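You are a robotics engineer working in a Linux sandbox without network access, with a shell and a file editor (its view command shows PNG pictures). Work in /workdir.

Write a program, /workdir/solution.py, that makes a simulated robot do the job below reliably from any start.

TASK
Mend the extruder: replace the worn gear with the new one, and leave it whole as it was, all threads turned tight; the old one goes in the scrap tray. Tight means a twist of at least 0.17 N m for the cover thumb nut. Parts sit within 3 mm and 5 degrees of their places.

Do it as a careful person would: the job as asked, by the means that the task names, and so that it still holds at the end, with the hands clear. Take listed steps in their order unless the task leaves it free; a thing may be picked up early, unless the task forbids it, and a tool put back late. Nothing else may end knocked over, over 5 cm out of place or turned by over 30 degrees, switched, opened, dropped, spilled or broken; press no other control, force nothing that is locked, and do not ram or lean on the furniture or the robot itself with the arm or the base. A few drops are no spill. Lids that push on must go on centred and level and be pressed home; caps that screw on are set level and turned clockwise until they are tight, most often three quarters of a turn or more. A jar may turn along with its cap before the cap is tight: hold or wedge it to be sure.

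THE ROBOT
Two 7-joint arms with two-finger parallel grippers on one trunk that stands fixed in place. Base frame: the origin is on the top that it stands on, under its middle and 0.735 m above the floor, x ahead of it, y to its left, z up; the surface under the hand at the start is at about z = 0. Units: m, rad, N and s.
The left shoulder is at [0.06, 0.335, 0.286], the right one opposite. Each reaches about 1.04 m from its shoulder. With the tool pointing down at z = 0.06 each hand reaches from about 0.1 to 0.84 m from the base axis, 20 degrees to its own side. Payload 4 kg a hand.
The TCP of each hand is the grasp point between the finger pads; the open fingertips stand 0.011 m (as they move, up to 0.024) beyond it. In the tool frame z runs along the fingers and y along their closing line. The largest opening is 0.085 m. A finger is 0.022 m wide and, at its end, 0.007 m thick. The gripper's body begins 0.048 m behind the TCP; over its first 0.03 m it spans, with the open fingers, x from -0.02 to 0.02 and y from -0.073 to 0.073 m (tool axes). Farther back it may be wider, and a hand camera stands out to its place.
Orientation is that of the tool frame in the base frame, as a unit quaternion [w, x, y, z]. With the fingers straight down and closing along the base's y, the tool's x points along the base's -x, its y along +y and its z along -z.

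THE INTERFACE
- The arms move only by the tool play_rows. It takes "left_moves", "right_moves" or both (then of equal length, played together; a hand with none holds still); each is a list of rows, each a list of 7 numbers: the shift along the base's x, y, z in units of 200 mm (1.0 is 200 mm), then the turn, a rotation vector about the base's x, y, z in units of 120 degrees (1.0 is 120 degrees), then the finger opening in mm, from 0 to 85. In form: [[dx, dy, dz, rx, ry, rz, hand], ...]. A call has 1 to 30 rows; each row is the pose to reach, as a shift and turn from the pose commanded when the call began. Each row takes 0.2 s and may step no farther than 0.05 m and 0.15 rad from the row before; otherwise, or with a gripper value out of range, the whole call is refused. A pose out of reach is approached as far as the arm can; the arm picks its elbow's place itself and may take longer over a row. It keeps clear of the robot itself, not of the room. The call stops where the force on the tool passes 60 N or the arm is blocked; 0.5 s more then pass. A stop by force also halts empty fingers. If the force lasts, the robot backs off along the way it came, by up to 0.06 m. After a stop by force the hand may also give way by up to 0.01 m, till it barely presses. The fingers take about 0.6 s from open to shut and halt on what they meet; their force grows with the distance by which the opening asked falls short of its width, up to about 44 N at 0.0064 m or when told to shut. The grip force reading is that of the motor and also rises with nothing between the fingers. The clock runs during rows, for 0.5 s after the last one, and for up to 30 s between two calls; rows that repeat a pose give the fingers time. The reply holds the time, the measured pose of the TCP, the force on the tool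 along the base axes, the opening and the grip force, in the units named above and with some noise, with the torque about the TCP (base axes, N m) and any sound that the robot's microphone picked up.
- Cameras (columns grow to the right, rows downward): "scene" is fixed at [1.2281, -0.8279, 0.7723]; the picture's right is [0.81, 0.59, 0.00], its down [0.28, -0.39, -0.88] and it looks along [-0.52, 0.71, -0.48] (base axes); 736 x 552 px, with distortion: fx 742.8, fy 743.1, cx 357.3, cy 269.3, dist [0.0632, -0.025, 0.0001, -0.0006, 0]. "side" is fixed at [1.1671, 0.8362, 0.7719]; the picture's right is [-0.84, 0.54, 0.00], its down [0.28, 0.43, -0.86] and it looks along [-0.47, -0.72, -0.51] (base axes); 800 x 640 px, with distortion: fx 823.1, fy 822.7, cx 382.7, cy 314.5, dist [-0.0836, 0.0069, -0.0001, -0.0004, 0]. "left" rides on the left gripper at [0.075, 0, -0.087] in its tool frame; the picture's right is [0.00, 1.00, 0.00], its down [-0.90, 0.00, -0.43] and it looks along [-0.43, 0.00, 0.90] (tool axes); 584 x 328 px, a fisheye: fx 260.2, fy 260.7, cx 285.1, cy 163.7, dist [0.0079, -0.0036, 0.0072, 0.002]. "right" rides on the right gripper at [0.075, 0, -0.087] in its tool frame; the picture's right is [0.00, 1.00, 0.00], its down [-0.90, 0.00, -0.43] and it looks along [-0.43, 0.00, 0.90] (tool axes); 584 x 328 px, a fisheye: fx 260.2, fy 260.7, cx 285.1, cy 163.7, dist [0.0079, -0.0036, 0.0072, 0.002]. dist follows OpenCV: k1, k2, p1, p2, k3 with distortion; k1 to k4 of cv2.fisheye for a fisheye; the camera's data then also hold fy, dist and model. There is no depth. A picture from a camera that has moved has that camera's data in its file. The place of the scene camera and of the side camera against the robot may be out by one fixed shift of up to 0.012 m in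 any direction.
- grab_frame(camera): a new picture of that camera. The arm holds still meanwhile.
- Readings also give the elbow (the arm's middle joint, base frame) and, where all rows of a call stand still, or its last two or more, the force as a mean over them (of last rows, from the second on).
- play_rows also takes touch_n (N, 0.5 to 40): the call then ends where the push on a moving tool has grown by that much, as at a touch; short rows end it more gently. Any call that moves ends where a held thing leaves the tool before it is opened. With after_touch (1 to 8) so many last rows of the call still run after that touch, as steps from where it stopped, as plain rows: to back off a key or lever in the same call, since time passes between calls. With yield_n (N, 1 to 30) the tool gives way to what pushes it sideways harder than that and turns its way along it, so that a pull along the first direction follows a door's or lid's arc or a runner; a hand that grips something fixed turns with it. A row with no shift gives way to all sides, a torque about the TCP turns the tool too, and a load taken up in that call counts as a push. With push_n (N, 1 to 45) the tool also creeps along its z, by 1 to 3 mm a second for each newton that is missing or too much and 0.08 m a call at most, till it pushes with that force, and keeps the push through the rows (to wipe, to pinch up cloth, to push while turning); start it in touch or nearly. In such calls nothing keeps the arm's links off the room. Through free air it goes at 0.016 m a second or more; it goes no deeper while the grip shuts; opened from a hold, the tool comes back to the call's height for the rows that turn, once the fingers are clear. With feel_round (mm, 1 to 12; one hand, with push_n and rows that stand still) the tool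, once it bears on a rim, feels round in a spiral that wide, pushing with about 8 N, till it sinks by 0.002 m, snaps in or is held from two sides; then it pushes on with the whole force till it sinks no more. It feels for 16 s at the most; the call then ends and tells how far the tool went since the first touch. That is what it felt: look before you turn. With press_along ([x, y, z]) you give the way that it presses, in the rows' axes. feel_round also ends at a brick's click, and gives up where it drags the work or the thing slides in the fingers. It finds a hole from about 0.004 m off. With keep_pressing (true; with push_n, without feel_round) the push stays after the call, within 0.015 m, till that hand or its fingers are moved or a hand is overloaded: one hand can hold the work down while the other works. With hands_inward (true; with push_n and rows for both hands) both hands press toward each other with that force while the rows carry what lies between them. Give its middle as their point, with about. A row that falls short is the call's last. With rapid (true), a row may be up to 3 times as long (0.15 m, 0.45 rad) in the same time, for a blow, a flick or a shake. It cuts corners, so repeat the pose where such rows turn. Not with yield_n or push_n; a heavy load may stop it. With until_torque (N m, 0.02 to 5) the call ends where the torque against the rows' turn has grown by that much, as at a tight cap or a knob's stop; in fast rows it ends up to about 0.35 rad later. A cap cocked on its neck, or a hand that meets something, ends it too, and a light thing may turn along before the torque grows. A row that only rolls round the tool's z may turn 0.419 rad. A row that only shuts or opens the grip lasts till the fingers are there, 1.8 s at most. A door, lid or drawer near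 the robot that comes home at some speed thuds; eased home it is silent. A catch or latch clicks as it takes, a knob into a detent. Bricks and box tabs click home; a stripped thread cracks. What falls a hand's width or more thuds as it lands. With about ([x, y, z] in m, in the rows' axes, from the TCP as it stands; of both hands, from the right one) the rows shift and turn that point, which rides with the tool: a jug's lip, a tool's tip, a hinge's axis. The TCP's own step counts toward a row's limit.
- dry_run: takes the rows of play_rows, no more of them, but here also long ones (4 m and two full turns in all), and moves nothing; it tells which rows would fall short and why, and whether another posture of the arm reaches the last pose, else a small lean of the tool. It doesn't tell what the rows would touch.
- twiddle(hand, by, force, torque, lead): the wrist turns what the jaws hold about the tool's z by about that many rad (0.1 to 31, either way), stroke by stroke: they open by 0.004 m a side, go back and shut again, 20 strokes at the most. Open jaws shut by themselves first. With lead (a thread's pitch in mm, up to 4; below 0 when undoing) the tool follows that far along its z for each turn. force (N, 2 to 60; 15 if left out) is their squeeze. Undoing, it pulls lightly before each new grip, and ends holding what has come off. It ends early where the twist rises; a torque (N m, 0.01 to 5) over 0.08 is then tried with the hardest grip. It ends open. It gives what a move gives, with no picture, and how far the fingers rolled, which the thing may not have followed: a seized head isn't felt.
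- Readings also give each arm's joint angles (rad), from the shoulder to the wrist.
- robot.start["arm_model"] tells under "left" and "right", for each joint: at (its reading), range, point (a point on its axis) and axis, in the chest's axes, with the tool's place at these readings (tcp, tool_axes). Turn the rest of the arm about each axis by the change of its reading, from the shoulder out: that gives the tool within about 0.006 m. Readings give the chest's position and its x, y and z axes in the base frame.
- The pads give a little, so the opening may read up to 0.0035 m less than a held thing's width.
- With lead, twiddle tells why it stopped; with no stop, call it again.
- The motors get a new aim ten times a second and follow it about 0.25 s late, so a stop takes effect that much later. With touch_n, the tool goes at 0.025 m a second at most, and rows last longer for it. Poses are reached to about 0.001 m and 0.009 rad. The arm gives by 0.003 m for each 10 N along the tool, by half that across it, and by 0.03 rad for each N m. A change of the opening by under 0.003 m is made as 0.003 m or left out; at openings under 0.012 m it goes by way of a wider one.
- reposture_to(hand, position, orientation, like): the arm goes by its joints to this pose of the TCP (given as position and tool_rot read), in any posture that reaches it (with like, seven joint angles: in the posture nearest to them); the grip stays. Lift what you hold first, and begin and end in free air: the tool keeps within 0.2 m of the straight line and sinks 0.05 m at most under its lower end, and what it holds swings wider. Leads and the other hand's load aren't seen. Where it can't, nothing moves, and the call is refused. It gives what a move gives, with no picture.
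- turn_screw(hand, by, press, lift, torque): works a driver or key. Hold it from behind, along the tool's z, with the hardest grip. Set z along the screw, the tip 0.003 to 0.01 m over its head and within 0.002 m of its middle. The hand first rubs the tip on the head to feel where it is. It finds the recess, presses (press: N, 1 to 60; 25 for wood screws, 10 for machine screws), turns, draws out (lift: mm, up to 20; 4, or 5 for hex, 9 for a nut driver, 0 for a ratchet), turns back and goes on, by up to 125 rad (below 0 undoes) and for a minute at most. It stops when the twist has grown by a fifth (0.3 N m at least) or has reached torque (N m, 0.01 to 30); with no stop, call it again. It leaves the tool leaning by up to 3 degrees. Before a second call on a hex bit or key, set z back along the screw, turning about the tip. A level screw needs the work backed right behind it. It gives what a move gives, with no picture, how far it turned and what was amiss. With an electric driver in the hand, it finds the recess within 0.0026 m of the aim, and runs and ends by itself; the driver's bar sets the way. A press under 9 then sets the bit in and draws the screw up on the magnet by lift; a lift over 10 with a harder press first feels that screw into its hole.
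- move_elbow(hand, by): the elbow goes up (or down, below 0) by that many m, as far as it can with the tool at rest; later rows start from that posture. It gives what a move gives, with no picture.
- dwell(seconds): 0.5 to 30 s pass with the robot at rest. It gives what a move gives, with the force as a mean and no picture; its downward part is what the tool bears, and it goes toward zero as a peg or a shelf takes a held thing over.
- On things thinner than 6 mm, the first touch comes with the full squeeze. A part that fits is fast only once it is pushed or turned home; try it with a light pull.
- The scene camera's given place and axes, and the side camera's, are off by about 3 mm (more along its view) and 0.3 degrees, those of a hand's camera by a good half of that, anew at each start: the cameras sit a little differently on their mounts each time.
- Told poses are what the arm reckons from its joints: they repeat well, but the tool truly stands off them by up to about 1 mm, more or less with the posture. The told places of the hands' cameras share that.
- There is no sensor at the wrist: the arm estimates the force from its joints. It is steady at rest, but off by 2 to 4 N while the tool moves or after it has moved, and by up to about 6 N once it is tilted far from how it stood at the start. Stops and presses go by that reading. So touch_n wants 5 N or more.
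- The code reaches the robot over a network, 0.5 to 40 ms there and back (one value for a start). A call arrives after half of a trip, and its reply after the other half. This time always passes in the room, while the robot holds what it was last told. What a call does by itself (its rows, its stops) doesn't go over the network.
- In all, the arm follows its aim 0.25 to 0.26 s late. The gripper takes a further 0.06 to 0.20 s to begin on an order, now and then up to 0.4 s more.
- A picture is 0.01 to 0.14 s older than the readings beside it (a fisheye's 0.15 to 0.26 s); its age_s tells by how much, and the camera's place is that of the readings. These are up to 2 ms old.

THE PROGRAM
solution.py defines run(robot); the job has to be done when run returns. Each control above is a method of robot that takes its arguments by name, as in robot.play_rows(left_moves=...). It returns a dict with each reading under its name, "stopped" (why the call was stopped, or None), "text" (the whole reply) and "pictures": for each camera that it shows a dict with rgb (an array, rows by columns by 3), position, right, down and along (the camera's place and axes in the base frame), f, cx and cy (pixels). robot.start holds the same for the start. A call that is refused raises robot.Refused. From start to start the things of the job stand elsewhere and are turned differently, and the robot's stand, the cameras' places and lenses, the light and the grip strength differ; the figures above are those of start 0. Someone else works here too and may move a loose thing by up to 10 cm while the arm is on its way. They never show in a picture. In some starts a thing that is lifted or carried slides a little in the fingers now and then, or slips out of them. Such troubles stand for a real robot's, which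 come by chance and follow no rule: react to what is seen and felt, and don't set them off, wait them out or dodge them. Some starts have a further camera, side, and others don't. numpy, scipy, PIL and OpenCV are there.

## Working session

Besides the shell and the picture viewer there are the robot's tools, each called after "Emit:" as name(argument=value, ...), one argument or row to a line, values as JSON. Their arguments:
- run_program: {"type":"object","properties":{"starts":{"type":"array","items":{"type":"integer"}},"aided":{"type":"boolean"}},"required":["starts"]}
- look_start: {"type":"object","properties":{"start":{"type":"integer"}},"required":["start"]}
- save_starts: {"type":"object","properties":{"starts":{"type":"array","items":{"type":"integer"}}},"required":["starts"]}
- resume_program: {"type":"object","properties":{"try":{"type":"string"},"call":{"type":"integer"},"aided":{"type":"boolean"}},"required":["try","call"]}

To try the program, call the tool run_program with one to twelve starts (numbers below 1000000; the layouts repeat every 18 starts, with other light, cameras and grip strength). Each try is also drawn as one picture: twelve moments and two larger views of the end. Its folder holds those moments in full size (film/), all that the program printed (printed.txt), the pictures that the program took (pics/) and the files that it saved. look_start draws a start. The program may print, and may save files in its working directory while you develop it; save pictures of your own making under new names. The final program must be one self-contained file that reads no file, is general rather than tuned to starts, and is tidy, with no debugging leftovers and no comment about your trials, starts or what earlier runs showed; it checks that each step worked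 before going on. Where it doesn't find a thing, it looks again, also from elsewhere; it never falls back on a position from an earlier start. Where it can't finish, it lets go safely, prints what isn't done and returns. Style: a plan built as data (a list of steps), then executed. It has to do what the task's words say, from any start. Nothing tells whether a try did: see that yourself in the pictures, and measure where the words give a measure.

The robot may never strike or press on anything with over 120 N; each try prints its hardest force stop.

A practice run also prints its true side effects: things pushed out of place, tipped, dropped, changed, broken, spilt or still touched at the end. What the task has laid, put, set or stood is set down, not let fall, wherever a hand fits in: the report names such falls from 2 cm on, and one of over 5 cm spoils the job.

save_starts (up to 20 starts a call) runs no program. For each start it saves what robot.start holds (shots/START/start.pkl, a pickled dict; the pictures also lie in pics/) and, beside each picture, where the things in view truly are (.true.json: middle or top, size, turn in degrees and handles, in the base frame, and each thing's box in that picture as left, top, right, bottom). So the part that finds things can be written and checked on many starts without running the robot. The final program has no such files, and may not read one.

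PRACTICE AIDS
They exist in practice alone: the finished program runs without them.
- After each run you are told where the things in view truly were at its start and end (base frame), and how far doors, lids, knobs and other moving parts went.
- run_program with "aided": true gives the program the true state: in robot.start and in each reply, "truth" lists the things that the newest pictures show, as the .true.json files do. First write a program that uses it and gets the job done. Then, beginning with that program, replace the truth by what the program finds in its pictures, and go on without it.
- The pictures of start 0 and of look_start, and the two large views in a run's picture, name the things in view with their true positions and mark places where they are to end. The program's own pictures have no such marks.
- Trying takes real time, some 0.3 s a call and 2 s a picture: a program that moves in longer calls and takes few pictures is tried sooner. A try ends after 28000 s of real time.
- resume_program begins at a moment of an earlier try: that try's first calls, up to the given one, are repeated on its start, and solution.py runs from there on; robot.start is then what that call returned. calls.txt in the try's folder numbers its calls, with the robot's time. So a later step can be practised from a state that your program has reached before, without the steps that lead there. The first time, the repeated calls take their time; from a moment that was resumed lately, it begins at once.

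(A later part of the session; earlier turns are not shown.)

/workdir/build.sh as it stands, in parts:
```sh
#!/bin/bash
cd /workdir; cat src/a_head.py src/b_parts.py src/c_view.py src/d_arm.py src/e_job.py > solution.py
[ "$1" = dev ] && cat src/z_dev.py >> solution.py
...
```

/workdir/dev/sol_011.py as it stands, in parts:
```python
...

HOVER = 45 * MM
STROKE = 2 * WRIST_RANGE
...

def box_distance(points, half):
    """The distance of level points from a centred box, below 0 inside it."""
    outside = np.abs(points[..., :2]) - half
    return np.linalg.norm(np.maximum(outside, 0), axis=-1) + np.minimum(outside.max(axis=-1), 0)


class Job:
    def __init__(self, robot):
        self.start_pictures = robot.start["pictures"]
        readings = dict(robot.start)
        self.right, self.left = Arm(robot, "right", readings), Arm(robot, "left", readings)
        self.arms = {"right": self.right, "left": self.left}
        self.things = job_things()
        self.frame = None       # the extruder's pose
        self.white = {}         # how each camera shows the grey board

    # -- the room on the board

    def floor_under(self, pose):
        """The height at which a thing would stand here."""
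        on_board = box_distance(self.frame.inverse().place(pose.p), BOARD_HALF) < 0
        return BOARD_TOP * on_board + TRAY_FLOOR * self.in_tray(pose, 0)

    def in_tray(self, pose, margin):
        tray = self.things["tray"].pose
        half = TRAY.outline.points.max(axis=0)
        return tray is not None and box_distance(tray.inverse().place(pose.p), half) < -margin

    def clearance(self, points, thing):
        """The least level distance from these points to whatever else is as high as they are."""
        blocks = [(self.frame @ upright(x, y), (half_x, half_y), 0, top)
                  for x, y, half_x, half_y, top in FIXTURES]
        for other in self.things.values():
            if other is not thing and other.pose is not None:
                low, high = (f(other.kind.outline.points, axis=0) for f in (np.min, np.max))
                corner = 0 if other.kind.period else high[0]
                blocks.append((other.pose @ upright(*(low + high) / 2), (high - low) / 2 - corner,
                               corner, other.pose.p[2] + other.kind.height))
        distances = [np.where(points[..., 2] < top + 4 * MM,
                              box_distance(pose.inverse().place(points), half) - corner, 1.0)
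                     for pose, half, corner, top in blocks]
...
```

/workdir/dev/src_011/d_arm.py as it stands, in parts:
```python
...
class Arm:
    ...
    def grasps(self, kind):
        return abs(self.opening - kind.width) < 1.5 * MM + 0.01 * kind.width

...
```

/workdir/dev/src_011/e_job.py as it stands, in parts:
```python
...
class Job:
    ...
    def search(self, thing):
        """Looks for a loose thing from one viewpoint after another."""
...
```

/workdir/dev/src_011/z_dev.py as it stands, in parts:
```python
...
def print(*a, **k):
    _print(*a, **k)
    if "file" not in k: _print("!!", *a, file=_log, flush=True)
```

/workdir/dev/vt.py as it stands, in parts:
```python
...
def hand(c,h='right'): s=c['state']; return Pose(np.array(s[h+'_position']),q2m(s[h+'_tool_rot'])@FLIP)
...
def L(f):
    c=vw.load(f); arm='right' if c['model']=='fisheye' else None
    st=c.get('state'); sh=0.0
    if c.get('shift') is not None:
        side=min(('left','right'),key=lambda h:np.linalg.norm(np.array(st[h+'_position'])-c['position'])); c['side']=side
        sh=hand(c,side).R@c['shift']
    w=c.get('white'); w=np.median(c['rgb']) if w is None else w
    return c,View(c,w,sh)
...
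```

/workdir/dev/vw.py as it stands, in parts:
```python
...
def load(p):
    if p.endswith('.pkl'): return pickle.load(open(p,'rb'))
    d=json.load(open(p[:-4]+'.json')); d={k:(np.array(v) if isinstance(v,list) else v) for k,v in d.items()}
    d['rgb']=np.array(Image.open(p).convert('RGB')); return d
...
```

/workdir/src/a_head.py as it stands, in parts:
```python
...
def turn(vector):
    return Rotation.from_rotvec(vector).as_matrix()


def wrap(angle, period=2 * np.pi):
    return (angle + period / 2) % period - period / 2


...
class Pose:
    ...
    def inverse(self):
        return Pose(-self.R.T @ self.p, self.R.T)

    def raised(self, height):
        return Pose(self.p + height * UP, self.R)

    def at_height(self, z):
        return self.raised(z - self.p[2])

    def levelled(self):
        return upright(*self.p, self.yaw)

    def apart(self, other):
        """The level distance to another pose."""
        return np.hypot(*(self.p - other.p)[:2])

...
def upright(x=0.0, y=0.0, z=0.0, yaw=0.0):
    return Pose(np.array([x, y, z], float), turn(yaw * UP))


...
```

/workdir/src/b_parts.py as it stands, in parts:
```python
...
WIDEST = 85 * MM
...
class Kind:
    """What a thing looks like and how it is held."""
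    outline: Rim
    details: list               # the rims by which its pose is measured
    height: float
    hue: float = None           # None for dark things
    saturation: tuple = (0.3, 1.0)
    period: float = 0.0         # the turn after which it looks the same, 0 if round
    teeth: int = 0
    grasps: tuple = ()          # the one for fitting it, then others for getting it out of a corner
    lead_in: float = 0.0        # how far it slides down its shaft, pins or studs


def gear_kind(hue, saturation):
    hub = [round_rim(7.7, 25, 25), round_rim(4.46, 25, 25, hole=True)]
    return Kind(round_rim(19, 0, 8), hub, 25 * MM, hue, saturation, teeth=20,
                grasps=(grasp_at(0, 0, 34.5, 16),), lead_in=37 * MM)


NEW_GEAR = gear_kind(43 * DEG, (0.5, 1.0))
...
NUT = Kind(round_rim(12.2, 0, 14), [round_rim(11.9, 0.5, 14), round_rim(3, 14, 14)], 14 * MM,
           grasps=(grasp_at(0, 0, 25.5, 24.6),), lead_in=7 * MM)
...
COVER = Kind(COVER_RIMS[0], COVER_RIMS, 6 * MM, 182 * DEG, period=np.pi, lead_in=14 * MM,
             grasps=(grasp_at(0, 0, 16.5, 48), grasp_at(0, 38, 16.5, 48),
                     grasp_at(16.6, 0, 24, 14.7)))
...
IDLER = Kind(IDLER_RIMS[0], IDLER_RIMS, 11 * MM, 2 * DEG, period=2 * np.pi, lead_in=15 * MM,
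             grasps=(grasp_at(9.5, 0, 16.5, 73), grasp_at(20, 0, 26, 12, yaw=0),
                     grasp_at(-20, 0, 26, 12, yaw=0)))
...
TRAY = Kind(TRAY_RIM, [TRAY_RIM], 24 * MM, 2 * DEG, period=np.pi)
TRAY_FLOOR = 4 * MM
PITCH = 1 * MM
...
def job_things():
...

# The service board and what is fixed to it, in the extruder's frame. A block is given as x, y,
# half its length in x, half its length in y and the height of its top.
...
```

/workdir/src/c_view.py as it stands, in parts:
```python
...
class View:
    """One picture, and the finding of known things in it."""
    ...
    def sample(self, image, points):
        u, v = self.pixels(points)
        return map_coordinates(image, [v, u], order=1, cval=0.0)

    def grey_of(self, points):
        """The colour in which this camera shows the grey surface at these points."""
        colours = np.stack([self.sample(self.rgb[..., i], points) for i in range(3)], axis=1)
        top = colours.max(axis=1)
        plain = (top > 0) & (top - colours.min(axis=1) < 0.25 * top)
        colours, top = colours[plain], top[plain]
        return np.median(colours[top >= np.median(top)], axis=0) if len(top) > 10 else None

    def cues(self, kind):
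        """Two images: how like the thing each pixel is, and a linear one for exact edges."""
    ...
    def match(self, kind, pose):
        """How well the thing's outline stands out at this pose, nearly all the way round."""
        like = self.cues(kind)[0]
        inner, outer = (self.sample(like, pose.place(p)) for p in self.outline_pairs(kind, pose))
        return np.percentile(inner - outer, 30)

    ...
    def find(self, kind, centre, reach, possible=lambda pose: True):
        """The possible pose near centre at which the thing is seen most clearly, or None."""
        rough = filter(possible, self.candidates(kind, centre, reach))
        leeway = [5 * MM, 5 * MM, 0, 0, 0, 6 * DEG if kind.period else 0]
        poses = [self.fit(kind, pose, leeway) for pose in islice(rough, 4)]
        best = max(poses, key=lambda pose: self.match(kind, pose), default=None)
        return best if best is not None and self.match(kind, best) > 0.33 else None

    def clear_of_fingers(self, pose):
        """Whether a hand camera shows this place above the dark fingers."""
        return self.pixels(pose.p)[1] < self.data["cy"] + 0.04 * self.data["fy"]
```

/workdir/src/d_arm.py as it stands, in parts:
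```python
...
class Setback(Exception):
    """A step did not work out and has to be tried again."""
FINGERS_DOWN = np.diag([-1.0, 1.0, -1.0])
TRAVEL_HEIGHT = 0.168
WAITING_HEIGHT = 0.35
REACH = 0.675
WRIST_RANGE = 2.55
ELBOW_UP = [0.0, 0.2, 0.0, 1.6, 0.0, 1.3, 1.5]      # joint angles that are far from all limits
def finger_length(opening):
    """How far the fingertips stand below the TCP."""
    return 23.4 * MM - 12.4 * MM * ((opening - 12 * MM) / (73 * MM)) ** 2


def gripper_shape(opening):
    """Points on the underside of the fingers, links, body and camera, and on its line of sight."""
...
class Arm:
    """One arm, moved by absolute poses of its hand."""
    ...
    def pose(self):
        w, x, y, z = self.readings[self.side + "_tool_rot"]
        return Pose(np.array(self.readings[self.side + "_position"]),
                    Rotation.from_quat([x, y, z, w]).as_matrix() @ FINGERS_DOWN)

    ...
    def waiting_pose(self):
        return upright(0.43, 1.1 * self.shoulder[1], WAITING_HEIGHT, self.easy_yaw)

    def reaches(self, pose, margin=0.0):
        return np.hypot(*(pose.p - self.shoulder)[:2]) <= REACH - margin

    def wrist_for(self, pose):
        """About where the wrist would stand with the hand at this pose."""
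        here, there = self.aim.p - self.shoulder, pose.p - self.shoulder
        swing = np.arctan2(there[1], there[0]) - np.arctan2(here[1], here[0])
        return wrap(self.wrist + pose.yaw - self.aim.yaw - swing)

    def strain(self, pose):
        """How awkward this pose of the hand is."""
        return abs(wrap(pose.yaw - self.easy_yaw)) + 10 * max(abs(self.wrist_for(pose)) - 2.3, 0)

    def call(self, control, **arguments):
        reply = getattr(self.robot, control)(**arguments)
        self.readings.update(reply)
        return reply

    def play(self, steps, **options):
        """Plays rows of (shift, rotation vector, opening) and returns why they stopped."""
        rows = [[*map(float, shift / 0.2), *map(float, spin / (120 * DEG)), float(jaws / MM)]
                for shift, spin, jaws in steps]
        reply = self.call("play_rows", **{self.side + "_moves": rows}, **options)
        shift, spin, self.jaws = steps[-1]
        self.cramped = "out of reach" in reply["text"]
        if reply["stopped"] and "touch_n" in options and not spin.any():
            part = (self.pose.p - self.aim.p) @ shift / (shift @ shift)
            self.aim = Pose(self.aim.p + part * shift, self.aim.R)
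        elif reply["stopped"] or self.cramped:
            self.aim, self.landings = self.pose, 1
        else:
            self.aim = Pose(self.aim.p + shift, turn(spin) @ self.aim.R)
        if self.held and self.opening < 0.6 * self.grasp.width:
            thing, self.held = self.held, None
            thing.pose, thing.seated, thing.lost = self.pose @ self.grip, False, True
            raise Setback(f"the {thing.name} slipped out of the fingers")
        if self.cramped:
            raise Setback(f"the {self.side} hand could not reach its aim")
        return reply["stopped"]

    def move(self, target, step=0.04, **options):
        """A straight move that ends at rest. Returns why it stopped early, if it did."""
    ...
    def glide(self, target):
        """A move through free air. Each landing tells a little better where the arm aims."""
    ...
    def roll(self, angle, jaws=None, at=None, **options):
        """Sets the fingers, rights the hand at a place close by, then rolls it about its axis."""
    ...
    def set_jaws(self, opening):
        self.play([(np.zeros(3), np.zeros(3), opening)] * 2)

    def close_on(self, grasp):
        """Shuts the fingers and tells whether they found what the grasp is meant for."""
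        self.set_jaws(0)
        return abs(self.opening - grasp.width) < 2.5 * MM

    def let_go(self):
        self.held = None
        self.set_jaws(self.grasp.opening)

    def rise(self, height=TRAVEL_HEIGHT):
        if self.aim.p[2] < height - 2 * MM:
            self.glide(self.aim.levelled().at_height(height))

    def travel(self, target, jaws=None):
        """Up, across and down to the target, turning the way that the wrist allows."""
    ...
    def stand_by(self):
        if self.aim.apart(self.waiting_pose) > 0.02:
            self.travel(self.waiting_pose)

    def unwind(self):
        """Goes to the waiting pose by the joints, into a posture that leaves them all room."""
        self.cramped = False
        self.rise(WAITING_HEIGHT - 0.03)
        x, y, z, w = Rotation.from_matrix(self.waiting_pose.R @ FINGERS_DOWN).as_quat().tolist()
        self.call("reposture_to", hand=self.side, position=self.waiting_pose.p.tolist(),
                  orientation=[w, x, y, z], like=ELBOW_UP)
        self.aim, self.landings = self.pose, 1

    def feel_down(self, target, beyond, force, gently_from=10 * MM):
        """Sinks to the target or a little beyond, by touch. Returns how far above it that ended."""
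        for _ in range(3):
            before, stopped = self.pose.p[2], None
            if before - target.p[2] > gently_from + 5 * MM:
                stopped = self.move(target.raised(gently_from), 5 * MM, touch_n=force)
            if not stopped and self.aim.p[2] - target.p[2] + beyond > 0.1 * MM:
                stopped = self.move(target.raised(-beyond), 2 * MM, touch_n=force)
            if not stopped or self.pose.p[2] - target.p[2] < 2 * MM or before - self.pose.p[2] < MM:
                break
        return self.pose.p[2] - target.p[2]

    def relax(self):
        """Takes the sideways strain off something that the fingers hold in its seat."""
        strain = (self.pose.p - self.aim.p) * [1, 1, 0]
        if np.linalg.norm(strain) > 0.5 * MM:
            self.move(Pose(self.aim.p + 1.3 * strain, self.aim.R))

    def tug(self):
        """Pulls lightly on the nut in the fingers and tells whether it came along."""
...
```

```bash
cd /workdir; cat dev/vw.py; python3 - <<'E'
exec(open('/workdir/dev/vt.py').read())
c,v=L('runs/011_start13/p047.pkl')
for t in c['state']['truth']: print(t)
E
ls shots shots/0
```

```text
import sys,pickle,numpy as np,cv2,json
from PIL import Image
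def load(p):
    if p.endswith('.pkl'): return pickle.load(open(p,'rb'))
    d=json.load(open(p[:-4]+'.json')); d={k:(np.array(v) if isinstance(v,list) else v) for k,v in d.items()}
    d['rgb']=np.array(Image.open(p).convert('RGB')); return d
def project(c,P):
    P=np.asarray(P,float)-c['position']
    x=P@c['right'];y=P@c['down'];z=P@c['along']
    k=c['dist']
    if c['model']=='fisheye':
        r=np.hypot(x,y)+1e-12; t=np.arctan2(r,z); t2=t*t
        s=t*(1+t2*(k[0]+t2*(k[1]+t2*(k[2]+t2*k[3]))))/r
        u,v=x*s,y*s
    else:
        a,b=x/z,y/z; r2=a*a+b*b; g=1+r2*(k[0]+r2*(k[1]+r2*k[4]))
        u=a*g+2*k[2]*a*b+k[3]*(r2+2*a*a); v=b*g+k[2]*(r2+2*b*b)+2*k[3]*a*b
    return np.stack([c['f']*u+c['cx'],c['fy']*v+c['cy']],-1)
def ray(c,uv):
    uv=np.asarray(uv,float).reshape(-1,1,2)
    K=np.array([[c['f'],0,c['cx']],[0,c['fy'],c['cy']],[0,0,1]])
    if c['model']=='fisheye': n=cv2.fisheye.undistortPoints(uv,K,np.array(c['dist'],float))
    else: n=cv2.undistortPoints(uv,K,np.array(c['dist'],float))
    n=n.reshape(-1,2)
    d=n[:,:1]*c['right']+n[:,1:]*c['down']+c['along']
    return d/np.linalg.norm(d,axis=1,keepdims=True)
def onz(c,uv,z):
    d=ray(c,uv); return c['position']+d*((z-c['position'][2])/d[:,2])[:,None]
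def ortho(c,cx,cy,z,hx,hy,res):
    xs=np.arange(-hx,hx,res)+cx; ys=np.arange(-hy,hy,res)+cy
    X,Y=np.meshgrid(xs,ys,indexing='ij')
    uv=project(c,np.stack([X,Y,np.full_like(X,z)],-1)).astype(np.float32)
    return cv2.remap(c['rgb'],uv[...,0],uv[...,1],cv2.INTER_CUBIC)
def gam(im,g=0.7): return (255*(im/255.)**g).astype(np.uint8)
def sheet(ims,cols,out):
    h=max(i.shape[0] for i in ims); w=max(i.shape[1] for i in ims); rows=-(-len(ims)//cols)
    W=np.zeros((rows*h,cols*w,3),np.uint8)
    for k,i in enumerate(ims): W[k//cols*h:k//cols*h+i.shape[0],k%cols*w:k%cols*w+i.shape[1]]=i
    Image.fromarray(W).save(out)
def crop(c,box,s,g=0.7):
    im=c['rgb'][box[1]:box[3],box[0]:box[2]]
    return gam(cv2.resize(im,None,fx=s,fy=s,interpolation=cv2.INTER_CUBIC),g)
if __name__=='__main__':
    a=sys.argv[1:]; out=a[0]; cols=int(a[1]); s=float(a[2]); box=[int(x) for x in a[3].split(',')]
    sheet([crop(load(p),box,s) for p in a[4:]],cols,out)
{'name': 'new gear', 'centre': [0.57, -0.07, 0.082], 'size': [0.043, 0.043, 0.025], 'yaw': 56.0, 'tilt': 0, 'foot_top_z': [0.069, 0.094]}
{'name': 'idler arm', 'centre': [0.58, -0.049, 0.086], 'size': [0.024, 0.073, 0.011], 'yaw': 90.0, 'tilt': 0, 'foot_top_z': [0.08, 0.091]}
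{'name': 'shaft bearing', 'centre': [0.561, -0.173, 0.016], 'size': [0.028, 0.028, 0.009], 'yaw': 63.0, 'tilt': 0, 'foot_top_z': [0.011, 0.02]}
{'name': 'gear cover', 'centre': [0.462, -0.228, 0.023], 'size': [0.124, 0.048, 0.006], 'yaw': 90.0, 'tilt': 0, 'foot_top_z': [0.02, 0.026]}
{'name': 'cover thumb nut', 'centre': [0.615, -0.2, 0.018], 'size': [0.025, 0.025, 0.014], 'yaw': -148.0, 'tilt': 0, 'foot_top_z': [0.011, 0.025]}
{'name': 'cover thumb nut', 'centre': [0.675, -0.201, 0.018], 'size': [0.025, 0.025, 0.014], 'yaw': 154.0, 'tilt': 0, 'foot_top_z': [0.011, 0.025]}
{'name': 'worn gear', 'centre': [0.473, 0.096, 0.028], 'size': [0.043, 0.043, 0.025], 'yaw': 28.0, 'tilt': 0, 'foot_top_z': [0.015, 0.04]}
{'name': 'extruder scrap', 'top': [0.473, 0.095, 0.015], 'size': [0.094, 0.079], 'yaw': -152.0}
{'name': 'extruder body', 'centre': [0.57, -0.07, 0.059], 'size': [0.144, 0.084, 0.096], 'yaw': 90.0, 'tilt': 0, 'foot_top_z': [0.011, 0.108]}
{'name': 'extruder service board', 'centre': [0.57, -0.07, 0.011], 'size': [0.6, 0.3, 0.022], 'yaw': 90.0, 'tilt': 0, 'foot_top_z': [0.0, 0.022]}
{'name': 'scrap tray', 'centre': [0.473, 0.095, 0.023], 'size': [0.1, 0.085, 0.024], 'yaw': -152.0, 'tilt': 0, 'foot_top_z': [0.011, 0.035]}
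{'name': 'leaflet', 'centre': [0.269, -0.09, 0.133], 'size': [0.41, 0.193, 0.265], 'yaw': 97.0, 'tilt': 0, 'foot_top_z': [0.0, 0.265]}
shots:
0
1
10
11
12
13
14
15
16
17
2
3
4
5
6
7
8
9

shots/0:
pics
start.pkl
```

```bash
cd /workdir; python3 - <<'E'
exec(open('/workdir/dev/vt.py').read())
import re,os
for r in sorted(glob.glob('runs/01[01]_start*')):
    last={}; steps={}; cur=None
    for l in open(r+'/log.txt'):
        if l.startswith('STEP'): cur=l[5:].strip()
        m=re.search(r'PIC (p\d+)',l)
        if m: steps[m.group(1)]=cur
    prev=None
    for f in sorted(glob.glob(r+'/p*.pkl')):
        c=pickle.load(open(f,'rb')); h=hand(c)
        for t in c['state'].get('truth',[]):
            if t['name'] in('new gear','scrap tray') and t['foot_top_z'][0]<0.013:
                p=np.array(t['centre'][:2])
                if t['name'] in last and np.linalg.norm(p-last[t['name']][0])>0.006:
                    print(r,os.path.basename(f),steps[os.path.basename(f)[:-4]],t['name'],last[t['name']],'->',p,'hand',h.p,'prev hand',prev)
                last[t['name']]=(p,os.path.basename(f))
        prev=h.p
for s in range(18):
    d=pickle.load(open(f'shots/{s}/start.pkl','rb')); print(s,d['left_position'],d['right_position'],list(d['pictures']))
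E
```

```text
runs/010_start2 p022.pkl install new gear call 216 new gear (array([0.51, 0.25]), 'p021.pkl') -> [0.51 0.15] hand [ 0.43 -0.37  0.3 ] prev hand [ 0.43 -0.37  0.3 ]
runs/011_start6 p028.pkl install new gear call 212 new gear (array([0.49, 0.16]), 'p027.pkl') -> [0.49 0.22] hand [0.49 0.16 0.09] prev hand [0.49 0.16 0.09]
runs/011_start6 p033.pkl install new gear call 212 new gear (array([0.49, 0.22]), 'p030.pkl') -> [0.49 0.12] hand [ 0.43 -0.37  0.3 ] prev hand [ 0.43 -0.37  0.3 ]
0 [0.4235, 0.1794, 0.3629] [0.4268, -0.1712, 0.3288] ['scene', 'right', 'left', 'side']
1 [0.4359, 0.1458, 0.3083] [0.4008, -0.2245, 0.3686] ['scene', 'right', 'left', 'side']
2 [0.3884, 0.245, 0.2941] [0.4414, -0.129, 0.3005] ['scene', 'right', 'left', 'side']
3 [0.4213, 0.1825, 0.336] [0.4303, -0.1626, 0.3003] ['scene', 'right', 'left', 'side']
4 [0.4345, 0.1501, 0.2989] [0.4357, -0.1485, 0.3064] ['scene', 'right', 'left', 'side']
5 [0.442, 0.1243, 0.3232] [0.496, -0.3389, 0.2775] ['scene', 'right', 'left', 'side']
6 [0.4926, 0.2302, 0.3095] [0.4391, -0.1361, 0.2864] ['scene', 'right', 'left', 'side']
7 [0.3631, 0.0993, 0.3731] [0.4966, -0.2219, 0.282] ['scene', 'right', 'left', 'side']
8 [0.3587, 0.1125, 0.3705] [0.3981, -0.2292, 0.3644] ['scene', 'right', 'left', 'side']
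9 [0.4477, 0.1043, 0.2922] [0.4673, -0.2781, 0.3428] ['scene', 'right', 'left', 'side']
10 [0.3688, 0.074, 0.3599] [0.3863, -0.2499, 0.3665] ['scene', 'right', 'left', 'side']
11 [0.4401, 0.1346, 0.3486] [0.4686, -0.2753, 0.3095] ['scene', 'right', 'left', 'side']
12 [0.5434, 0.0076, 0.319] [0.3695, -0.275, 0.3757] ['scene', 'right', 'left', 'side']
13 [0.435, 0.1477, 0.2763] [0.4037, -0.2202, 0.3005] ['scene', 'right', 'left', 'side']
14 [0.418, 0.1903, 0.3213] [0.3583, -0.116, 0.3716] ['scene', 'right', 'left', 'side']
15 [0.4421, 0.126, 0.3255] [0.4771, -0.2606, 0.3488] ['scene', 'right', 'left', 'side']
16 [0.508, 0.1949, 0.2833] [0.4207, -0.1856, 0.3341] ['scene', 'right', 'left', 'side']
17 [0.4302, 0.1619, 0.3156] [0.4156, -0.1977, 0.3406] ['scene', 'right', 'left', 'side']
```

```bash
cd /workdir; python3 - <<'E'
import re
p='src/d_arm.py'; s=open(p).read()
s=s.replace('''    def reaches(self, pose, margin=0.0):
        return np.hypot(*(pose.p - self.shoulder)[:2]) <= REACH - margin
''','''    def stretch(self, pose):
        return np.hypot(*(pose.p - self.shoulder)[:2])

    def within(self, reach, pose):
        """The pose, drawn in toward the shoulder if it lies farther out than that."""
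        excess = max(1 - reach / self.stretch(pose), 0)
        return Pose(pose.p - (pose.p - self.shoulder) * [excess, excess, 0], pose.R)
''')
s=s.replace('''        self.cramped = "out of reach" in reply["text"]
''','''        fell_short = "out of reach" in reply["text"]
''').replace('''        elif reply["stopped"] or self.cramped:
''','''        elif reply["stopped"] or fell_short:
''').replace('''        if self.cramped:
            raise Setback(f"the {self.side} hand could not''','''        if fell_short:
            self.cramped = True
            raise Setback(f"the {self.side} hand could not''')
a=s.index('    def unwind(self):'); b=s.index('    def feel_down(')
s=s[:a]+'''    def unwind(self):
        """Goes to the waiting pose by the joints, into a posture that leaves them all room."""
        if self.aim.p[2] < (0.25 if self.cramped else WAITING_HEIGHT - 0.02):
            self.rise()
            self.glide(self.within(0.58, self.aim.levelled()).at_height(WAITING_HEIGHT))
        self.cramped = False
        x, y, z, w = Rotation.from_matrix(self.waiting_pose.R @ FINGERS_DOWN).as_quat().tolist()
        try:
            self.call("reposture_to", hand=self.side, position=self.waiting_pose.p.tolist(),
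                      orientation=[w, x, y, z], like=ELBOW_UP)
            self.aim, self.landings = self.pose, 1
        except self.robot.Refused:
            self.stand_by()

'''+s[b:]
s+='''
    def twiddle(self, angle, torque):
        """Screws on in short strokes. Returns how far, and whether that torque was reached."""
        reply = self.call("twiddle", hand=self.side, by=angle, force=20, torque=torque,
                          lead=PITCH / MM)
        self.aim, self.landings, self.jaws = self.pose, 1, self.opening
        return abs(reply["fingers rolled"]), "torque asked" in (reply["stopped"] or "")
'''
open(p,'w').write(s)

p='src/b_parts.py'; s=open(p).read()
a=s.index('# The service board and what is fixed')
s=s[:a]+'''def box_distance(points, half):
    """The level distance of points from a centred box, below 0 inside it."""
    outside = np.abs(points[..., :2]) - half
    return np.linalg.norm(np.maximum(outside, 0), axis=-1) + np.minimum(outside.max(axis=-1), 0)


@dataclass
class Block:
    """The room that something takes up: an upright box with its pose in the middle of its top."""
    pose: Pose
    half: tuple
    corner: float = 0.0
    hollow: bool = False

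    def distance(self, points):
        local = self.pose.inverse().place(points)
        gap = box_distance(local, np.subtract(self.half, self.corner)) - self.corner
        if self.hollow:
            gap = np.maximum(gap, -gap - 3 * MM)
        return np.where(local[..., 2] < 4 * MM, gap, 1.0)


def block_of(kind, pose):
    low, high = kind.outline.points.min(axis=0), kind.outline.points.max(axis=0)
    return Block(pose.levelled() @ upright(*(low + high) / 2, kind.height), (high - low) / 2,
                 0 if kind.period else high[0], kind is TRAY)


def clearance(points, blocks):
    """For each row of points, the least level distance to the blocks that are as high."""
    return np.min([np.ones(points.shape[:-1])] + [block.distance(points) for block in blocks],
                  axis=(0, -1))


# The service board and what is fixed to it, in the extruder's frame: the extruder's foot, its
# body and the idler's handle, the two rails of the cover's rest and a peg.
BOARD_TOP = 0.011
BOARD_HALF = np.array([0.15, 0.30])
FIXTURES = [Block(upright(0, 0, 0.020), (0.042, 0.072)),
            Block(upright(0, 0, 0.110), (0.028, 0.066)),
            Block(upright(0.037, 0.026, 0.091), (0.010, 0.004)),
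            Block(upright(-0.108, -0.117, 0.020), (0.014, 0.004)),
            Block(upright(-0.108, -0.199, 0.020), (0.014, 0.004)),
            Block(upright(-0.031, -0.124, 0.040), (0.007, 0.007))]
COVER_REST = upright(-0.108, -0.158, 0.020)
'''
s=s.replace('''    lead_in: float = 0.0        # how far it slides down its shaft, pins or studs
''','''    lead_in: float = 0.0        # how far it slides down its shaft, pins or studs

    @property
    def turns(self):
        """The turns about its axis that make no difference."""
        step = 2 * np.pi / self.teeth if self.teeth else self.period or 15 * DEG
        return [upright(yaw=yaw) for yaw in np.arange(0, 2 * np.pi - 1e-6, step)]
''')
open(p,'w').write(s)
E
cat > src/e_job.py <<'E'


# ---------------------------------------------------------------- the job

HOVER = 45 * MM
STROKE = 2 * WRIST_RANGE
TIGHT = 0.22


class Job:
    def __init__(self, robot):
        self.start_pictures = robot.start["pictures"]
        readings = dict(robot.start)
        self.right, self.left = Arm(robot, "right", readings), Arm(robot, "left", readings)
        self.arms = {"right": self.right, "left": self.left}
        self.things = job_things()
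        self.frame = None       # the extruder's pose
        self.white = {}         # how each camera shows the grey board
        self.taken = []         # places on the board that turned out not to be free

    # -- the room on the board

    def set_frame(self, frame):
        self.frame = frame
        for thing in self.things.values():
            if thing.seated:
                thing.pose = frame @ thing.seat

    def off_board(self, pose):
        return box_distance(self.frame.inverse().place(pose.p), BOARD_HALF)

    def in_tray(self, pose, margin=0.0):
        tray = self.things["tray"].pose
        half = TRAY.outline.points.max(axis=0)
        return tray is not None and box_distance(tray.inverse().place(pose.p), half) < -margin

    def floor_under(self, pose):
        """The height at which a thing would stand here."""
        return BOARD_TOP * (self.off_board(pose) < 0) + TRAY_FLOOR * self.in_tray(pose)

    def loose_blocks(self, thing):
        return [block_of(other.kind, other.pose) for other in self.things.values()
                if other is not thing and other.pose and not other.seated and not other.lost]

    def blocks(self, thing):
        """All that may be in this thing's way."""
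        fixed = [Block(self.frame @ block.pose, block.half) for block in FIXTURES]
        return fixed + self.loose_blocks(thing)

    def free_place(self, arm, next_arm):
        """A near, clear place for what the arm holds, from which the next arm can take it."""
        thing, kind = arm.held, arm.held.kind
        blocks, rest = self.blocks(thing) + self.taken, self.frame @ COVER_REST
        outline = np.c_[kind.outline.points, np.zeros(len(kind.outline.points))][::2]
        if kind is COVER:
            for place in (rest, rest @ upright(0, -15 * MM)):
                if (clearance(place.raised(COVER.height).place(outline), blocks) > 8 * MM
                        and next_arm.stretch(place) < REACH):
                    return place
        blocks.append(block_of(COVER, rest))
        yaw = min((0, np.pi), key=lambda yaw: arm.strain(
            self.frame @ upright(yaw=yaw) @ arm.grip.inverse()))
        limit = BOARD_HALF - np.abs(kind.outline.points).max(axis=0) - 10 * MM
        places = [self.frame @ upright(x, y, BOARD_TOP, yaw)
                  for x in np.arange(-limit[0], limit[0], 0.01)
                  for y in np.arange(-limit[1], limit[1], 0.01)]
        places = [place for place in places if not self.in_tray(place)
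                  and max(arm.stretch(place), next_arm.stretch(place)) < REACH - 10 * MM]
        grasp = kind.grasps[0]
        gripper = grasp.hand.place(gripper_shape(grasp.opening))
        room, hand_room = (clearance(np.array([place.place(shape) for place in places]), blocks)
                           for shape in (outline, gripper))
        start = arm.aim.at_height(BOARD_TOP)
        ways = np.linspace([start.p] * len(places), [place.p for place in places], 12, axis=1)
        costs = ([place.apart(start) for place in places]
                 - 30 * (np.minimum(room, 30 * MM) + np.minimum(hand_room, 15 * MM))
                 - 2 * np.minimum(clearance(ways, self.loose_blocks(thing)), 40 * MM))
        return places[np.argmin(costs)]

    def hand_poses(self, arm, kind, pose, *grips):
        """The poses of the hand that go with the part at this pose, the easiest first."""
        return sorted((pose @ turned @ grip.inverse() for grip in grips for turned in kind.turns),
                      key=arm.strain)

    def roomiest(self, arm, thing, hands, opening):
        """The first of these poses that leaves the gripper room, and how much room that is."""
        hands = [hand for hand in hands if abs(arm.wrist_for(hand)) < 2.4] or hands
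        shape = gripper_shape(opening)
        room = clearance(np.array([hand.place(shape) for hand in hands]), self.blocks(thing))
        best = np.argmax(np.minimum(room, 12 * MM))
        return hands[best], room[best]

    def best_grasp(self, arm, thing):
        """The grasp and the hand's pose for a loose thing: the fitting one, if there is room."""
        options = []
        for grasp in thing.kind.grasps:
            grips = [(grasp.hand @ upright(yaw=yaw)).inverse() for yaw in (0, np.pi)]
            hands = self.hand_poses(arm, thing.kind, thing.pose.levelled(), *grips)
            options.append((grasp, *self.roomiest(arm, thing, hands, grasp.opening)))
        return max(options, key=lambda option: min(option[2], 3 * MM))

    # -- looking

    def view_of(self, camera, picture):
        if self.frame and camera not in self.white:
            grid = np.mgrid[-1:1:15j, -1:1:30j].reshape(2, -1).T * (BOARD_HALF - 10 * MM)
            grey = View(picture).grey_of(self.frame.place(np.c_[grid, [BOARD_TOP] * len(grid)]))
            if grey is not None:
                self.white[camera] = grey
        arm = self.arms.get(camera)
        return View(picture, self.white.get(camera, np.median(picture["rgb"])),
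                    arm.pose.R @ arm.camera_shift if arm else 0.0)

    def look(self, camera):
        picture = self.right.call("grab_frame", camera=camera)["pictures"][camera]
        return self.view_of(camera, picture)

    def fixed_views(self):
        for arm in self.arms.values():
            arm.stand_by()
        yield from (self.look(camera) for camera in self.start_pictures if camera not in self.arms)

    def look_down_on(self, arm, place, height, twist=0.0):
        """A picture from a hand that is as nearly over the place as it reaches."""
        hand = arm.within(REACH, upright(*place.p[:2], height, arm.easy_yaw + twist))
        wrist = arm.wrist_for(hand)
        self.clear_way_for(arm)
        arm.travel(hand @ upright(yaw=np.clip(wrist, -2.2, 2.2) - wrist))
        return self.look(arm.side)

    def spot(self, view, thing, centre, reach):
        """Notes the thing's pose if the view shows it within reach of centre."""
        kind, blocks = thing.kind, self.blocks(thing)

        def possible(pose):
            points = pose.raised(kind.height).p[None]
            if kind.hue is None and not view.clear_of_fingers(pose):
                return False
            if kind.hue is None and max(reach) > 0.03:
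                points = np.linspace(points[0], view.position, 40)
            return self.off_board(pose) < 0.04 and (kind is TRAY or clearance(points, blocks) > 4 * MM)

        seen = view.find(kind, centre, reach, possible)
        if seen is None:
            return False
        if kind is COVER:
            seen = view.fit(COVER, seen, [6 * MM, 6 * MM, 11 * MM, 7 * DEG, 0, 2 * DEG], seen.R)
        elif kind is not TRAY:
            seen = seen.at_height(self.floor_under(seen))
        thing.pose, thing.lost = seen, False
        return True

    def search(self, thing):
        """Looks for a loose thing from one viewpoint after another."""
        def views():
            if thing.kind in (NEW_GEAR, TRAY):
                yield from self.fixed_views()
            near = [thing.pose] if thing.pose else []
            corners = [self.frame @ upright(x, y) for y in (-0.15, 0.15) for x in (-0.07, 0.07)]
            for places in (near, corners):
                for twist in (0, -90 * DEG, 180 * DEG):
                    for place in places:
                        yield self.look_down_on(self.arm_for(place), place, 0.2, twist)

        thing.lost = True
        for view in views():
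            if self.spot(view, thing, self.frame.raised(BOARD_TOP), BOARD_HALF + 0.03):
                return
        raise Setback(f"the {thing.name} is nowhere to be seen")

    def follow(self, thing, view):
        """Finds a loose thing again, in this view if it can. Tells whether it was where expected."""
        before = thing.pose.levelled()
        if not any(self.spot(view, thing, before, (reach, reach)) for reach in (0.02, 0.11)):
            self.search(thing)
        return thing.pose.apart(before) < 3 * MM

    def grip_seen(self, arm, view, depth):
        """The held part's pose in the hand, no farther than depth above or below the last."""
        kind, hand = arm.held.kind, arm.pose
        turns = [0, 5 * DEG, 6 * DEG] if kind.period else [0, 0, 0]
        seen = view.fit(kind, hand @ arm.grip, [8 * MM, 4 * MM, depth] + turns, hand.R)
        return hand.inverse() @ seen

    def check_grip(self, arm):
        """Measures the part in the fingers anew, with its depth too if it has slid."""
        view = self.look(arm.side)
        grip = self.grip_seen(arm, view, 0)
        if abs(grip.p[0] - arm.grip.p[0]) > 0.8 * MM:
            grip = self.grip_seen(arm, view, 6 * MM)
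        arm.grip = grip

    # -- handling

    def arm_for(self, pose, wished=None):
        """The wished arm or the right one if it reaches this pose well, else the nearer one."""
        arm = wished or self.right
        if arm.stretch(pose) < REACH:
            return arm
        return min(self.arms.values(), key=lambda arm: arm.stretch(pose))

    def clear_way_for(self, arm):
        (self.left if arm is self.right else self.right).stand_by()

    def hover_over(self, thing, wished):
        """Follows a loose thing till it lies at rest under a hand; tells how to grasp it."""
        if thing.lost:
            self.search(thing)
        for _ in range(8):
            arm, before = self.arm_for(thing.pose, wished), thing.pose.levelled()
            self.clear_way_for(arm)
            grasp, hand, room = self.best_grasp(arm, thing)
            arm.travel(hand.raised(HOVER) if room > 0 else hand.at_height(TRAVEL_HEIGHT), grasp.opening)
            if self.follow(thing, self.look(arm.side)):
                if room < -3 * MM:
                    raise Setback(f"there is no room for the fingers round the {thing.name}")
                return arm, grasp, thing.pose.levelled() @ before.inverse() @ hand
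        raise Setback(f"the {thing.name} does not keep still")

    def take_loose(self, thing, wished):
        arm, grasp, hand = self.hover_over(thing, wished)
        lowest = self.floor_under(hand) + finger_length(grasp.width) + MM
        hand = hand.at_height(max(hand.p[2], lowest))
        self.clear_way_for(arm)
        arm.travel(hand.raised(HOVER), grasp.opening)
        if arm.feel_down(hand, 0, 7, gently_from=0) > 3 * MM:
            raise Setback(f"the fingers came down on something beside the {thing.name}")
        if not arm.close_on(grasp):
            raise Setback(f"the fingers did not get hold of the {thing.name}")
        arm.held, arm.grasp, arm.grip = thing, grasp, arm.pose.inverse() @ thing.pose
        arm.glide(arm.aim.raised(30 * MM))
        arm.grip = self.grip_seen(arm, self.look(arm.side), 0)
        arm.rise()

    def take_seated(self, thing):
        arm, kind, grasp = self.right, thing.kind, thing.kind.grasps[0]
        self.clear_way_for(arm)
        hand = self.hand_poses(arm, kind, thing.pose, grasp.hand.inverse())[0]
        arm.travel(hand.raised(30 * MM), grasp.opening)
        if kind is NUT:
            self.unscrew(thing, hand)
        else:
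            arm.feel_down(hand, 0, 8, gently_from=0)
            self.close_on_seated(thing)
            arm.relax()
        arm.held, arm.grasp, arm.grip = thing, grasp, grasp.hand.inverse()
        for _ in range(3):
            if not arm.move(arm.aim.at_height(hand.p[2] + kind.lead_in + 5 * MM), 4 * MM, touch_n=20):
                thing.seated = False
                return arm.rise()
            arm.relax()
        arm.held = None
        raise Setback(f"the {thing.name} sticks in its seat")

    def close_on_seated(self, thing):
        if not self.right.close_on(thing.kind.grasps[0]):
            thing.seated, thing.lost, thing.pose = False, True, None
            raise Setback(f"the {thing.name} is not in its seat")

    def take(self, thing, arm):
        """Gets the thing into this hand, held for fitting, by way of the board if need be."""
        for _ in range(3):
            if not (self.left.held or self.right.held):
                self.take_seated(thing) if thing.seated else self.take_loose(thing, arm)
            holder = self.left if self.left.held else self.right
            if holder is arm and arm.grasp is thing.kind.grasps[0]:
                return
            self.set_down(holder, self.free_place(holder, arm))
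        raise Setback(f"the {arm.side} hand does not get a proper hold of the {thing.name}")

    def set_down(self, arm, place):
        thing = arm.held
        self.clear_way_for(arm)
        hands = self.hand_poses(arm, thing.kind, place, arm.grip)
        hand = self.roomiest(arm, thing, hands, arm.grasp.opening)[0].levelled()
        arm.travel(hand.raised(40 * MM))
        if arm.feel_down(hand, 12 * MM, 6) > 12 * MM:
            self.taken.append(block_of(thing.kind, place.raised(25 * MM)))
            raise Setback(f"something is in the way of the {thing.name}")
        thing.pose = (arm.pose @ arm.grip).at_height(place.p[2])
        arm.let_go()
        arm.glide(hand.raised(HOVER))
        self.follow(thing, self.look(arm.side))

    def park(self, arm):
        self.set_down(arm, self.free_place(arm, arm))

    def line_up(self, thing, change):
        """Holds the part just over its seat, by what the camera shows of it in the fingers."""
        arm, kind, seat = self.right, thing.kind, self.frame @ thing.seat

        def seated_hand():
            if kind.period or kind.teeth:
                return self.hand_poses(arm, kind, seat, arm.grip)[0]
            hand = upright(yaw=arm.easy_yaw - 90 * DEG * (kind is NUT))
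            return Pose(seat.p - hand.place(arm.grip.p), hand.R)

        self.clear_way_for(arm)
        arm.travel(seated_hand().levelled().at_height(TRAVEL_HEIGHT))
        self.check_grip(arm)
        hand = seated_hand() @ change
        arm.glide(hand.raised(kind.lead_in + 4 * MM))
        return hand

    def insert(self, thing, goes_in):
        """Tries the part in its seat, a little differently each time, and lets go once it is in."""
        arm, kind = self.right, thing.kind
        self.take(thing, arm)
        half_tooth = np.pi / kind.teeth if kind.teeth else 0
        for change in (upright(), upright(yaw=half_tooth), upright(2.5 * MM), upright(-2.5 * MM)):
            hand = self.line_up(thing, change)
            if goes_in(hand):
                thing.seated, thing.pose = True, self.frame @ thing.seat
                return arm.let_go()
            arm.move(arm.aim.at_height(hand.p[2] + kind.lead_in + 4 * MM), 4 * MM)
        self.park(arm)
        raise Setback(f"the {thing.name} did not go into its seat")

    # -- the thumb nuts

    def unscrew(self, nut, hand):
        """Turns the nut back, stroke by stroke, till it comes along with a light pull."""
        arm, opening = self.right, NUT.grasps[0].opening - 5 * MM
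        arm.roll(-WRIST_RANGE - arm.wrist)
        arm.feel_down(upright(*hand.p, arm.aim.yaw), 0, 8, gently_from=0)
        for _ in range(14):
            self.close_on_seated(nut)
            arm.roll(STROKE)
            nut.undone += STROKE
            if arm.tug():
                return
            risen = min(nut.undone / (2 * np.pi) * PITCH, NUT.lead_in - MM)
            arm.roll(-STROKE, opening, at=hand.raised(risen))
        raise Setback(f"the {nut.name} does not come undone")

    def catch_thread(self, hand):
        """Sets the nut on its stud and gives it a short turn. Tells whether the thread holds it."""
        arm, axis = self.right, upright(*self.right.grip.p)
        arm.feel_down(hand.raised(5.5 * MM), 5 * MM, 6)
        arm.move(arm.aim.at_height(arm.pose.p[2] - 2 * MM), MM)
        arm.move(arm.aim @ axis @ upright(yaw=-60 * DEG) @ axis.inverse())
        arm.move(arm.aim.at_height(arm.pose.p[2]))
        return not arm.tug()

    def screw_down(self, nut, hand):
        """Long strokes run the nut down; short ones that measure the twist make it tight."""
        arm, opening, resisted = self.right, NUT.grasps[0].opening - 5 * MM, False
        for _ in range(30):
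            if nut.undone > 0 and not resisted:
                arm.roll(WRIST_RANGE - arm.wrist, opening, at=hand)
                self.close_on_seated(nut)
                start = arm.pose.yaw
                stopped = arm.roll(-STROKE, until_torque=0.25)
                nut.undone -= (start + 0.3 - arm.pose.yaw) % (2 * np.pi) - 0.3
                if not stopped:
                    continue
            arm.roll(1.0 - arm.wrist, opening, at=hand)
            rolled, resisted = arm.twiddle(3.0, TIGHT)
            nut.undone -= rolled
            if resisted and rolled < 0.4:
                return
        raise Setback(f"the {nut.name} does not come tight")

    # -- the steps of the plan

    def spread_arms(self):
        for arm in self.arms.values():
            arm.unwind()

    def find_extruder(self):
        arm = self.right

        def views():
            yield from self.fixed_views()
            for y in (-0.25, -0.05, 0.1):
                yield self.look_down_on(arm, upright(0.53, y), 0.3)

        height = self.things["cover"].seat.p[2]
        for view in views():
            rough = view.find(COVER, upright(0.55, 0, height), (0.25, 0.4))
            if rough:
                close = self.look_down_on(arm, rough, TRAVEL_HEIGHT)
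                cover = close.find(COVER, rough, (0.03, 0.03))
                if cover:
                    return self.measure_extruder(cover)
        raise Setback("the extruder is nowhere to be seen")

    def measure_extruder(self, cover):
        """Views from several turns of the wrist give both its pose and the camera's true place."""
        arm = self.right
        arm.camera_shift = np.zeros(3)
        arm.glide(upright(*cover.p[:2], CLOSE_HEIGHT, arm.easy_yaw))
        views, hands, covers = [], [], []
        for quarter in (0, -1, -2):
            arm.roll(wrap(arm.easy_yaw + quarter * np.pi / 2 - arm.aim.yaw))
            arm.glide(arm.aim)
            views.append(self.look("right"))
            hands.append(arm.pose)
            covers.append(views[-1].fit(COVER, cover, [8 * MM, 8 * MM, 8 * MM, 0, 0, 3 * DEG]))
            if views[-1].match(COVER, covers[-1]) < 0.3:
                raise Setback("the extruder's cover is not seen clearly")
        system = np.concatenate([np.c_[np.eye(2), -hand.R[:2, :2]] for hand in hands])
        seen = np.array([pose.p for pose in covers])
        shift = np.linalg.lstsq(system, seen[:, :2].ravel(), rcond=None)[0][2:]
        arm.camera_shift = np.r_[shift, cover.p[2] - seen[:, 2].mean()]
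        centre = covers[0].p + hands[0].R @ arm.camera_shift
        frames = [upright(*centre[:2], 0, covers[0].yaw + yaw) for yaw in (0, np.pi)]
        handle = self.things["idler"].seat.place(np.array([[0.039, 0, IDLER.height]]))
        self.set_frame(max(frames, key=lambda frame: sum(
            view.sample(view.cues(IDLER)[0], frame.place(handle))[0] for view in views)))
        for camera, picture in self.start_pictures.items():
            self.view_of(camera, picture)

    def check_cover(self):
        """The cover lies flat only if all under it is home. It also shows if the board has crept."""
        cover = self.things["cover"].pose
        view = self.look_down_on(self.right, cover, CLOSE_HEIGHT)
        seen = view.fit(COVER, cover, [5 * MM, 5 * MM, 8 * MM, 0, 0, 4 * DEG])
        if view.match(COVER, seen) < 0.3 or abs(seen.p[2] - cover.p[2]) > 2.5 * MM:
            raise Setback("the cover does not lie in its place")
        seen = view.fit(COVER, cover, [5 * MM, 5 * MM, 0, 0, 0, 4 * DEG])
        self.set_frame(seen.at_height(0))

    def remove(self, thing):
        if thing.seated or self.right.held:
            self.take(thing, self.right)
            self.park(self.right)
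        else:
            self.search(thing)

    def scrap(self, gear):
        tray = self.things["tray"]
        for _ in range(6):
            arm = self.arm_for(tray.pose)
            self.take(gear, arm)
            if self.follow(tray, self.look_down_on(arm, tray.pose, 0.19)):
                break
        else:
            raise Setback("the tray does not keep still")
        self.set_down(arm, tray.pose.raised(TRAY_FLOOR))
        self.follow(tray, self.look_down_on(arm, tray.pose, 0.19))
        if not self.in_tray(gear.pose, 15 * MM):
            raise Setback("the worn gear is not in the tray")

    def install(self, thing):
        arm, kind = self.right, thing.kind
        self.insert(thing, lambda hand: arm.feel_down(hand, 5 * MM, 8, kind.lead_in) < 4 * MM)
        arm.move(arm.aim.raised(35 * MM), 10 * MM)
        if kind is COVER:
            self.check_cover()
        elif kind.hue is not None:
            view = self.look_down_on(arm, thing.pose, TRAVEL_HEIGHT)
            seen = view.fit(kind, thing.pose, [2 * MM, 2 * MM, 0, 0, 0, 2 * DEG * bool(kind.period)])
            if view.match(kind, seen) < 0.4:
                raise Setback(f"the {thing.name} is not seen in its seat")

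    def start_thread(self, nut):
        self.insert(nut, self.catch_thread)

    def tighten(self, nut):
        arm, grasp = self.right, NUT.grasps[0]
        if arm.held or not nut.seated:
            self.start_thread(nut)
        hand = upright(*(nut.pose @ grasp.hand).p, arm.aim.yaw).raised(MM)
        if arm.aim.apart(hand) > 8 * MM:
            arm.travel(hand.raised(30 * MM), grasp.opening)
        arm.feel_down(hand, 0, 8, gently_from=0)
        self.screw_down(nut, hand)
        arm.rise()
        if nut.undone > 2.5 * STROKE:
            nut.undone = 0.0
            self.take(nut, arm)
            raise Setback(f"the {nut.name} went tight before it was down")

    # -- between the steps

    def recover(self):
        """Frees the hands of whatever they have not got hold of, and lifts them."""
        for arm in self.arms.values():
            if arm.held is None and arm.jaws == 0:
                arm.set_jaws(np.clip(arm.opening + 12 * MM, 30 * MM, WIDEST))
            arm.unwind() if arm.cramped else arm.rise()
        for thing in self.things.values():
            if thing.lost and thing.pose and thing.seat:
                seat = self.frame @ thing.seat
                if thing.pose.apart(seat) < 10 * MM:    # it may have dropped back into its seat
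                    thing.seated, thing.lost, thing.pose = True, False, seat

    def withdraw(self):
        for arm in self.arms.values():
            if arm.held:
                self.park(arm)
        for arm in self.arms.values():
            arm.stand_by()


PLAN = [
    (Job.spread_arms, None),
    (Job.find_extruder, None),
    (Job.search, "new gear"),
    (Job.search, "tray"),
    (Job.remove, "first nut"),
    (Job.check_cover, None),
    (Job.remove, "second nut"),
    (Job.check_cover, None),
    (Job.remove, "cover"),
    (Job.remove, "bearing"),
    (Job.remove, "idler"),
    (Job.scrap, "worn gear"),
    (Job.install, "new gear"),
    (Job.install, "idler"),
    (Job.install, "bearing"),
    (Job.install, "cover"),
    (Job.start_thread, "first nut"),
    (Job.tighten, "first nut"),
    (Job.check_cover, None),
    (Job.start_thread, "second nut"),
    (Job.tighten, "second nut"),
    (Job.check_cover, None),
]
TRIES = 7


def describe(step):
    action, name = step
    return f"{action.__name__.replace('_', ' ')} {name or ''}".strip()


def carry_out(job, step, troubles):
    action, name = step
    for attempt in range(TRIES):
        try:
            if attempt:
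                job.recover()
            action(job, *[job.things[name]] if name else [])
            return True
        except troubles as trouble:
            print(f"{describe(step)}: {trouble}")
    return False


def run(robot):
    job = Job(robot)
    troubles = (Setback, robot.Refused)
    left_to_do = list(PLAN)
    while left_to_do and carry_out(job, left_to_do[0], troubles):
        left_to_do.pop(0)
    carry_out(job, (Job.recover, None), troubles)
    carry_out(job, (Job.withdraw, None), troubles)
    print("Not done: " + ", ".join(map(describe, left_to_do)) if left_to_do else
          "The extruder is whole again with its new gear, and the worn gear is in the tray.")
E
sed -i 's/^HOVER = 45 \* MM/HOVER = 45 * MM\nCLOSE_HEIGHT = 0.152/' src/e_job.py
grep -h "roll<measure\|measure_extruder (" runs/011_start*/log.txt | cut -c1-130 | awk '{print $4,$8,$13}' | head -70 | column -c 200
```

```text
bash: column: command not found
```

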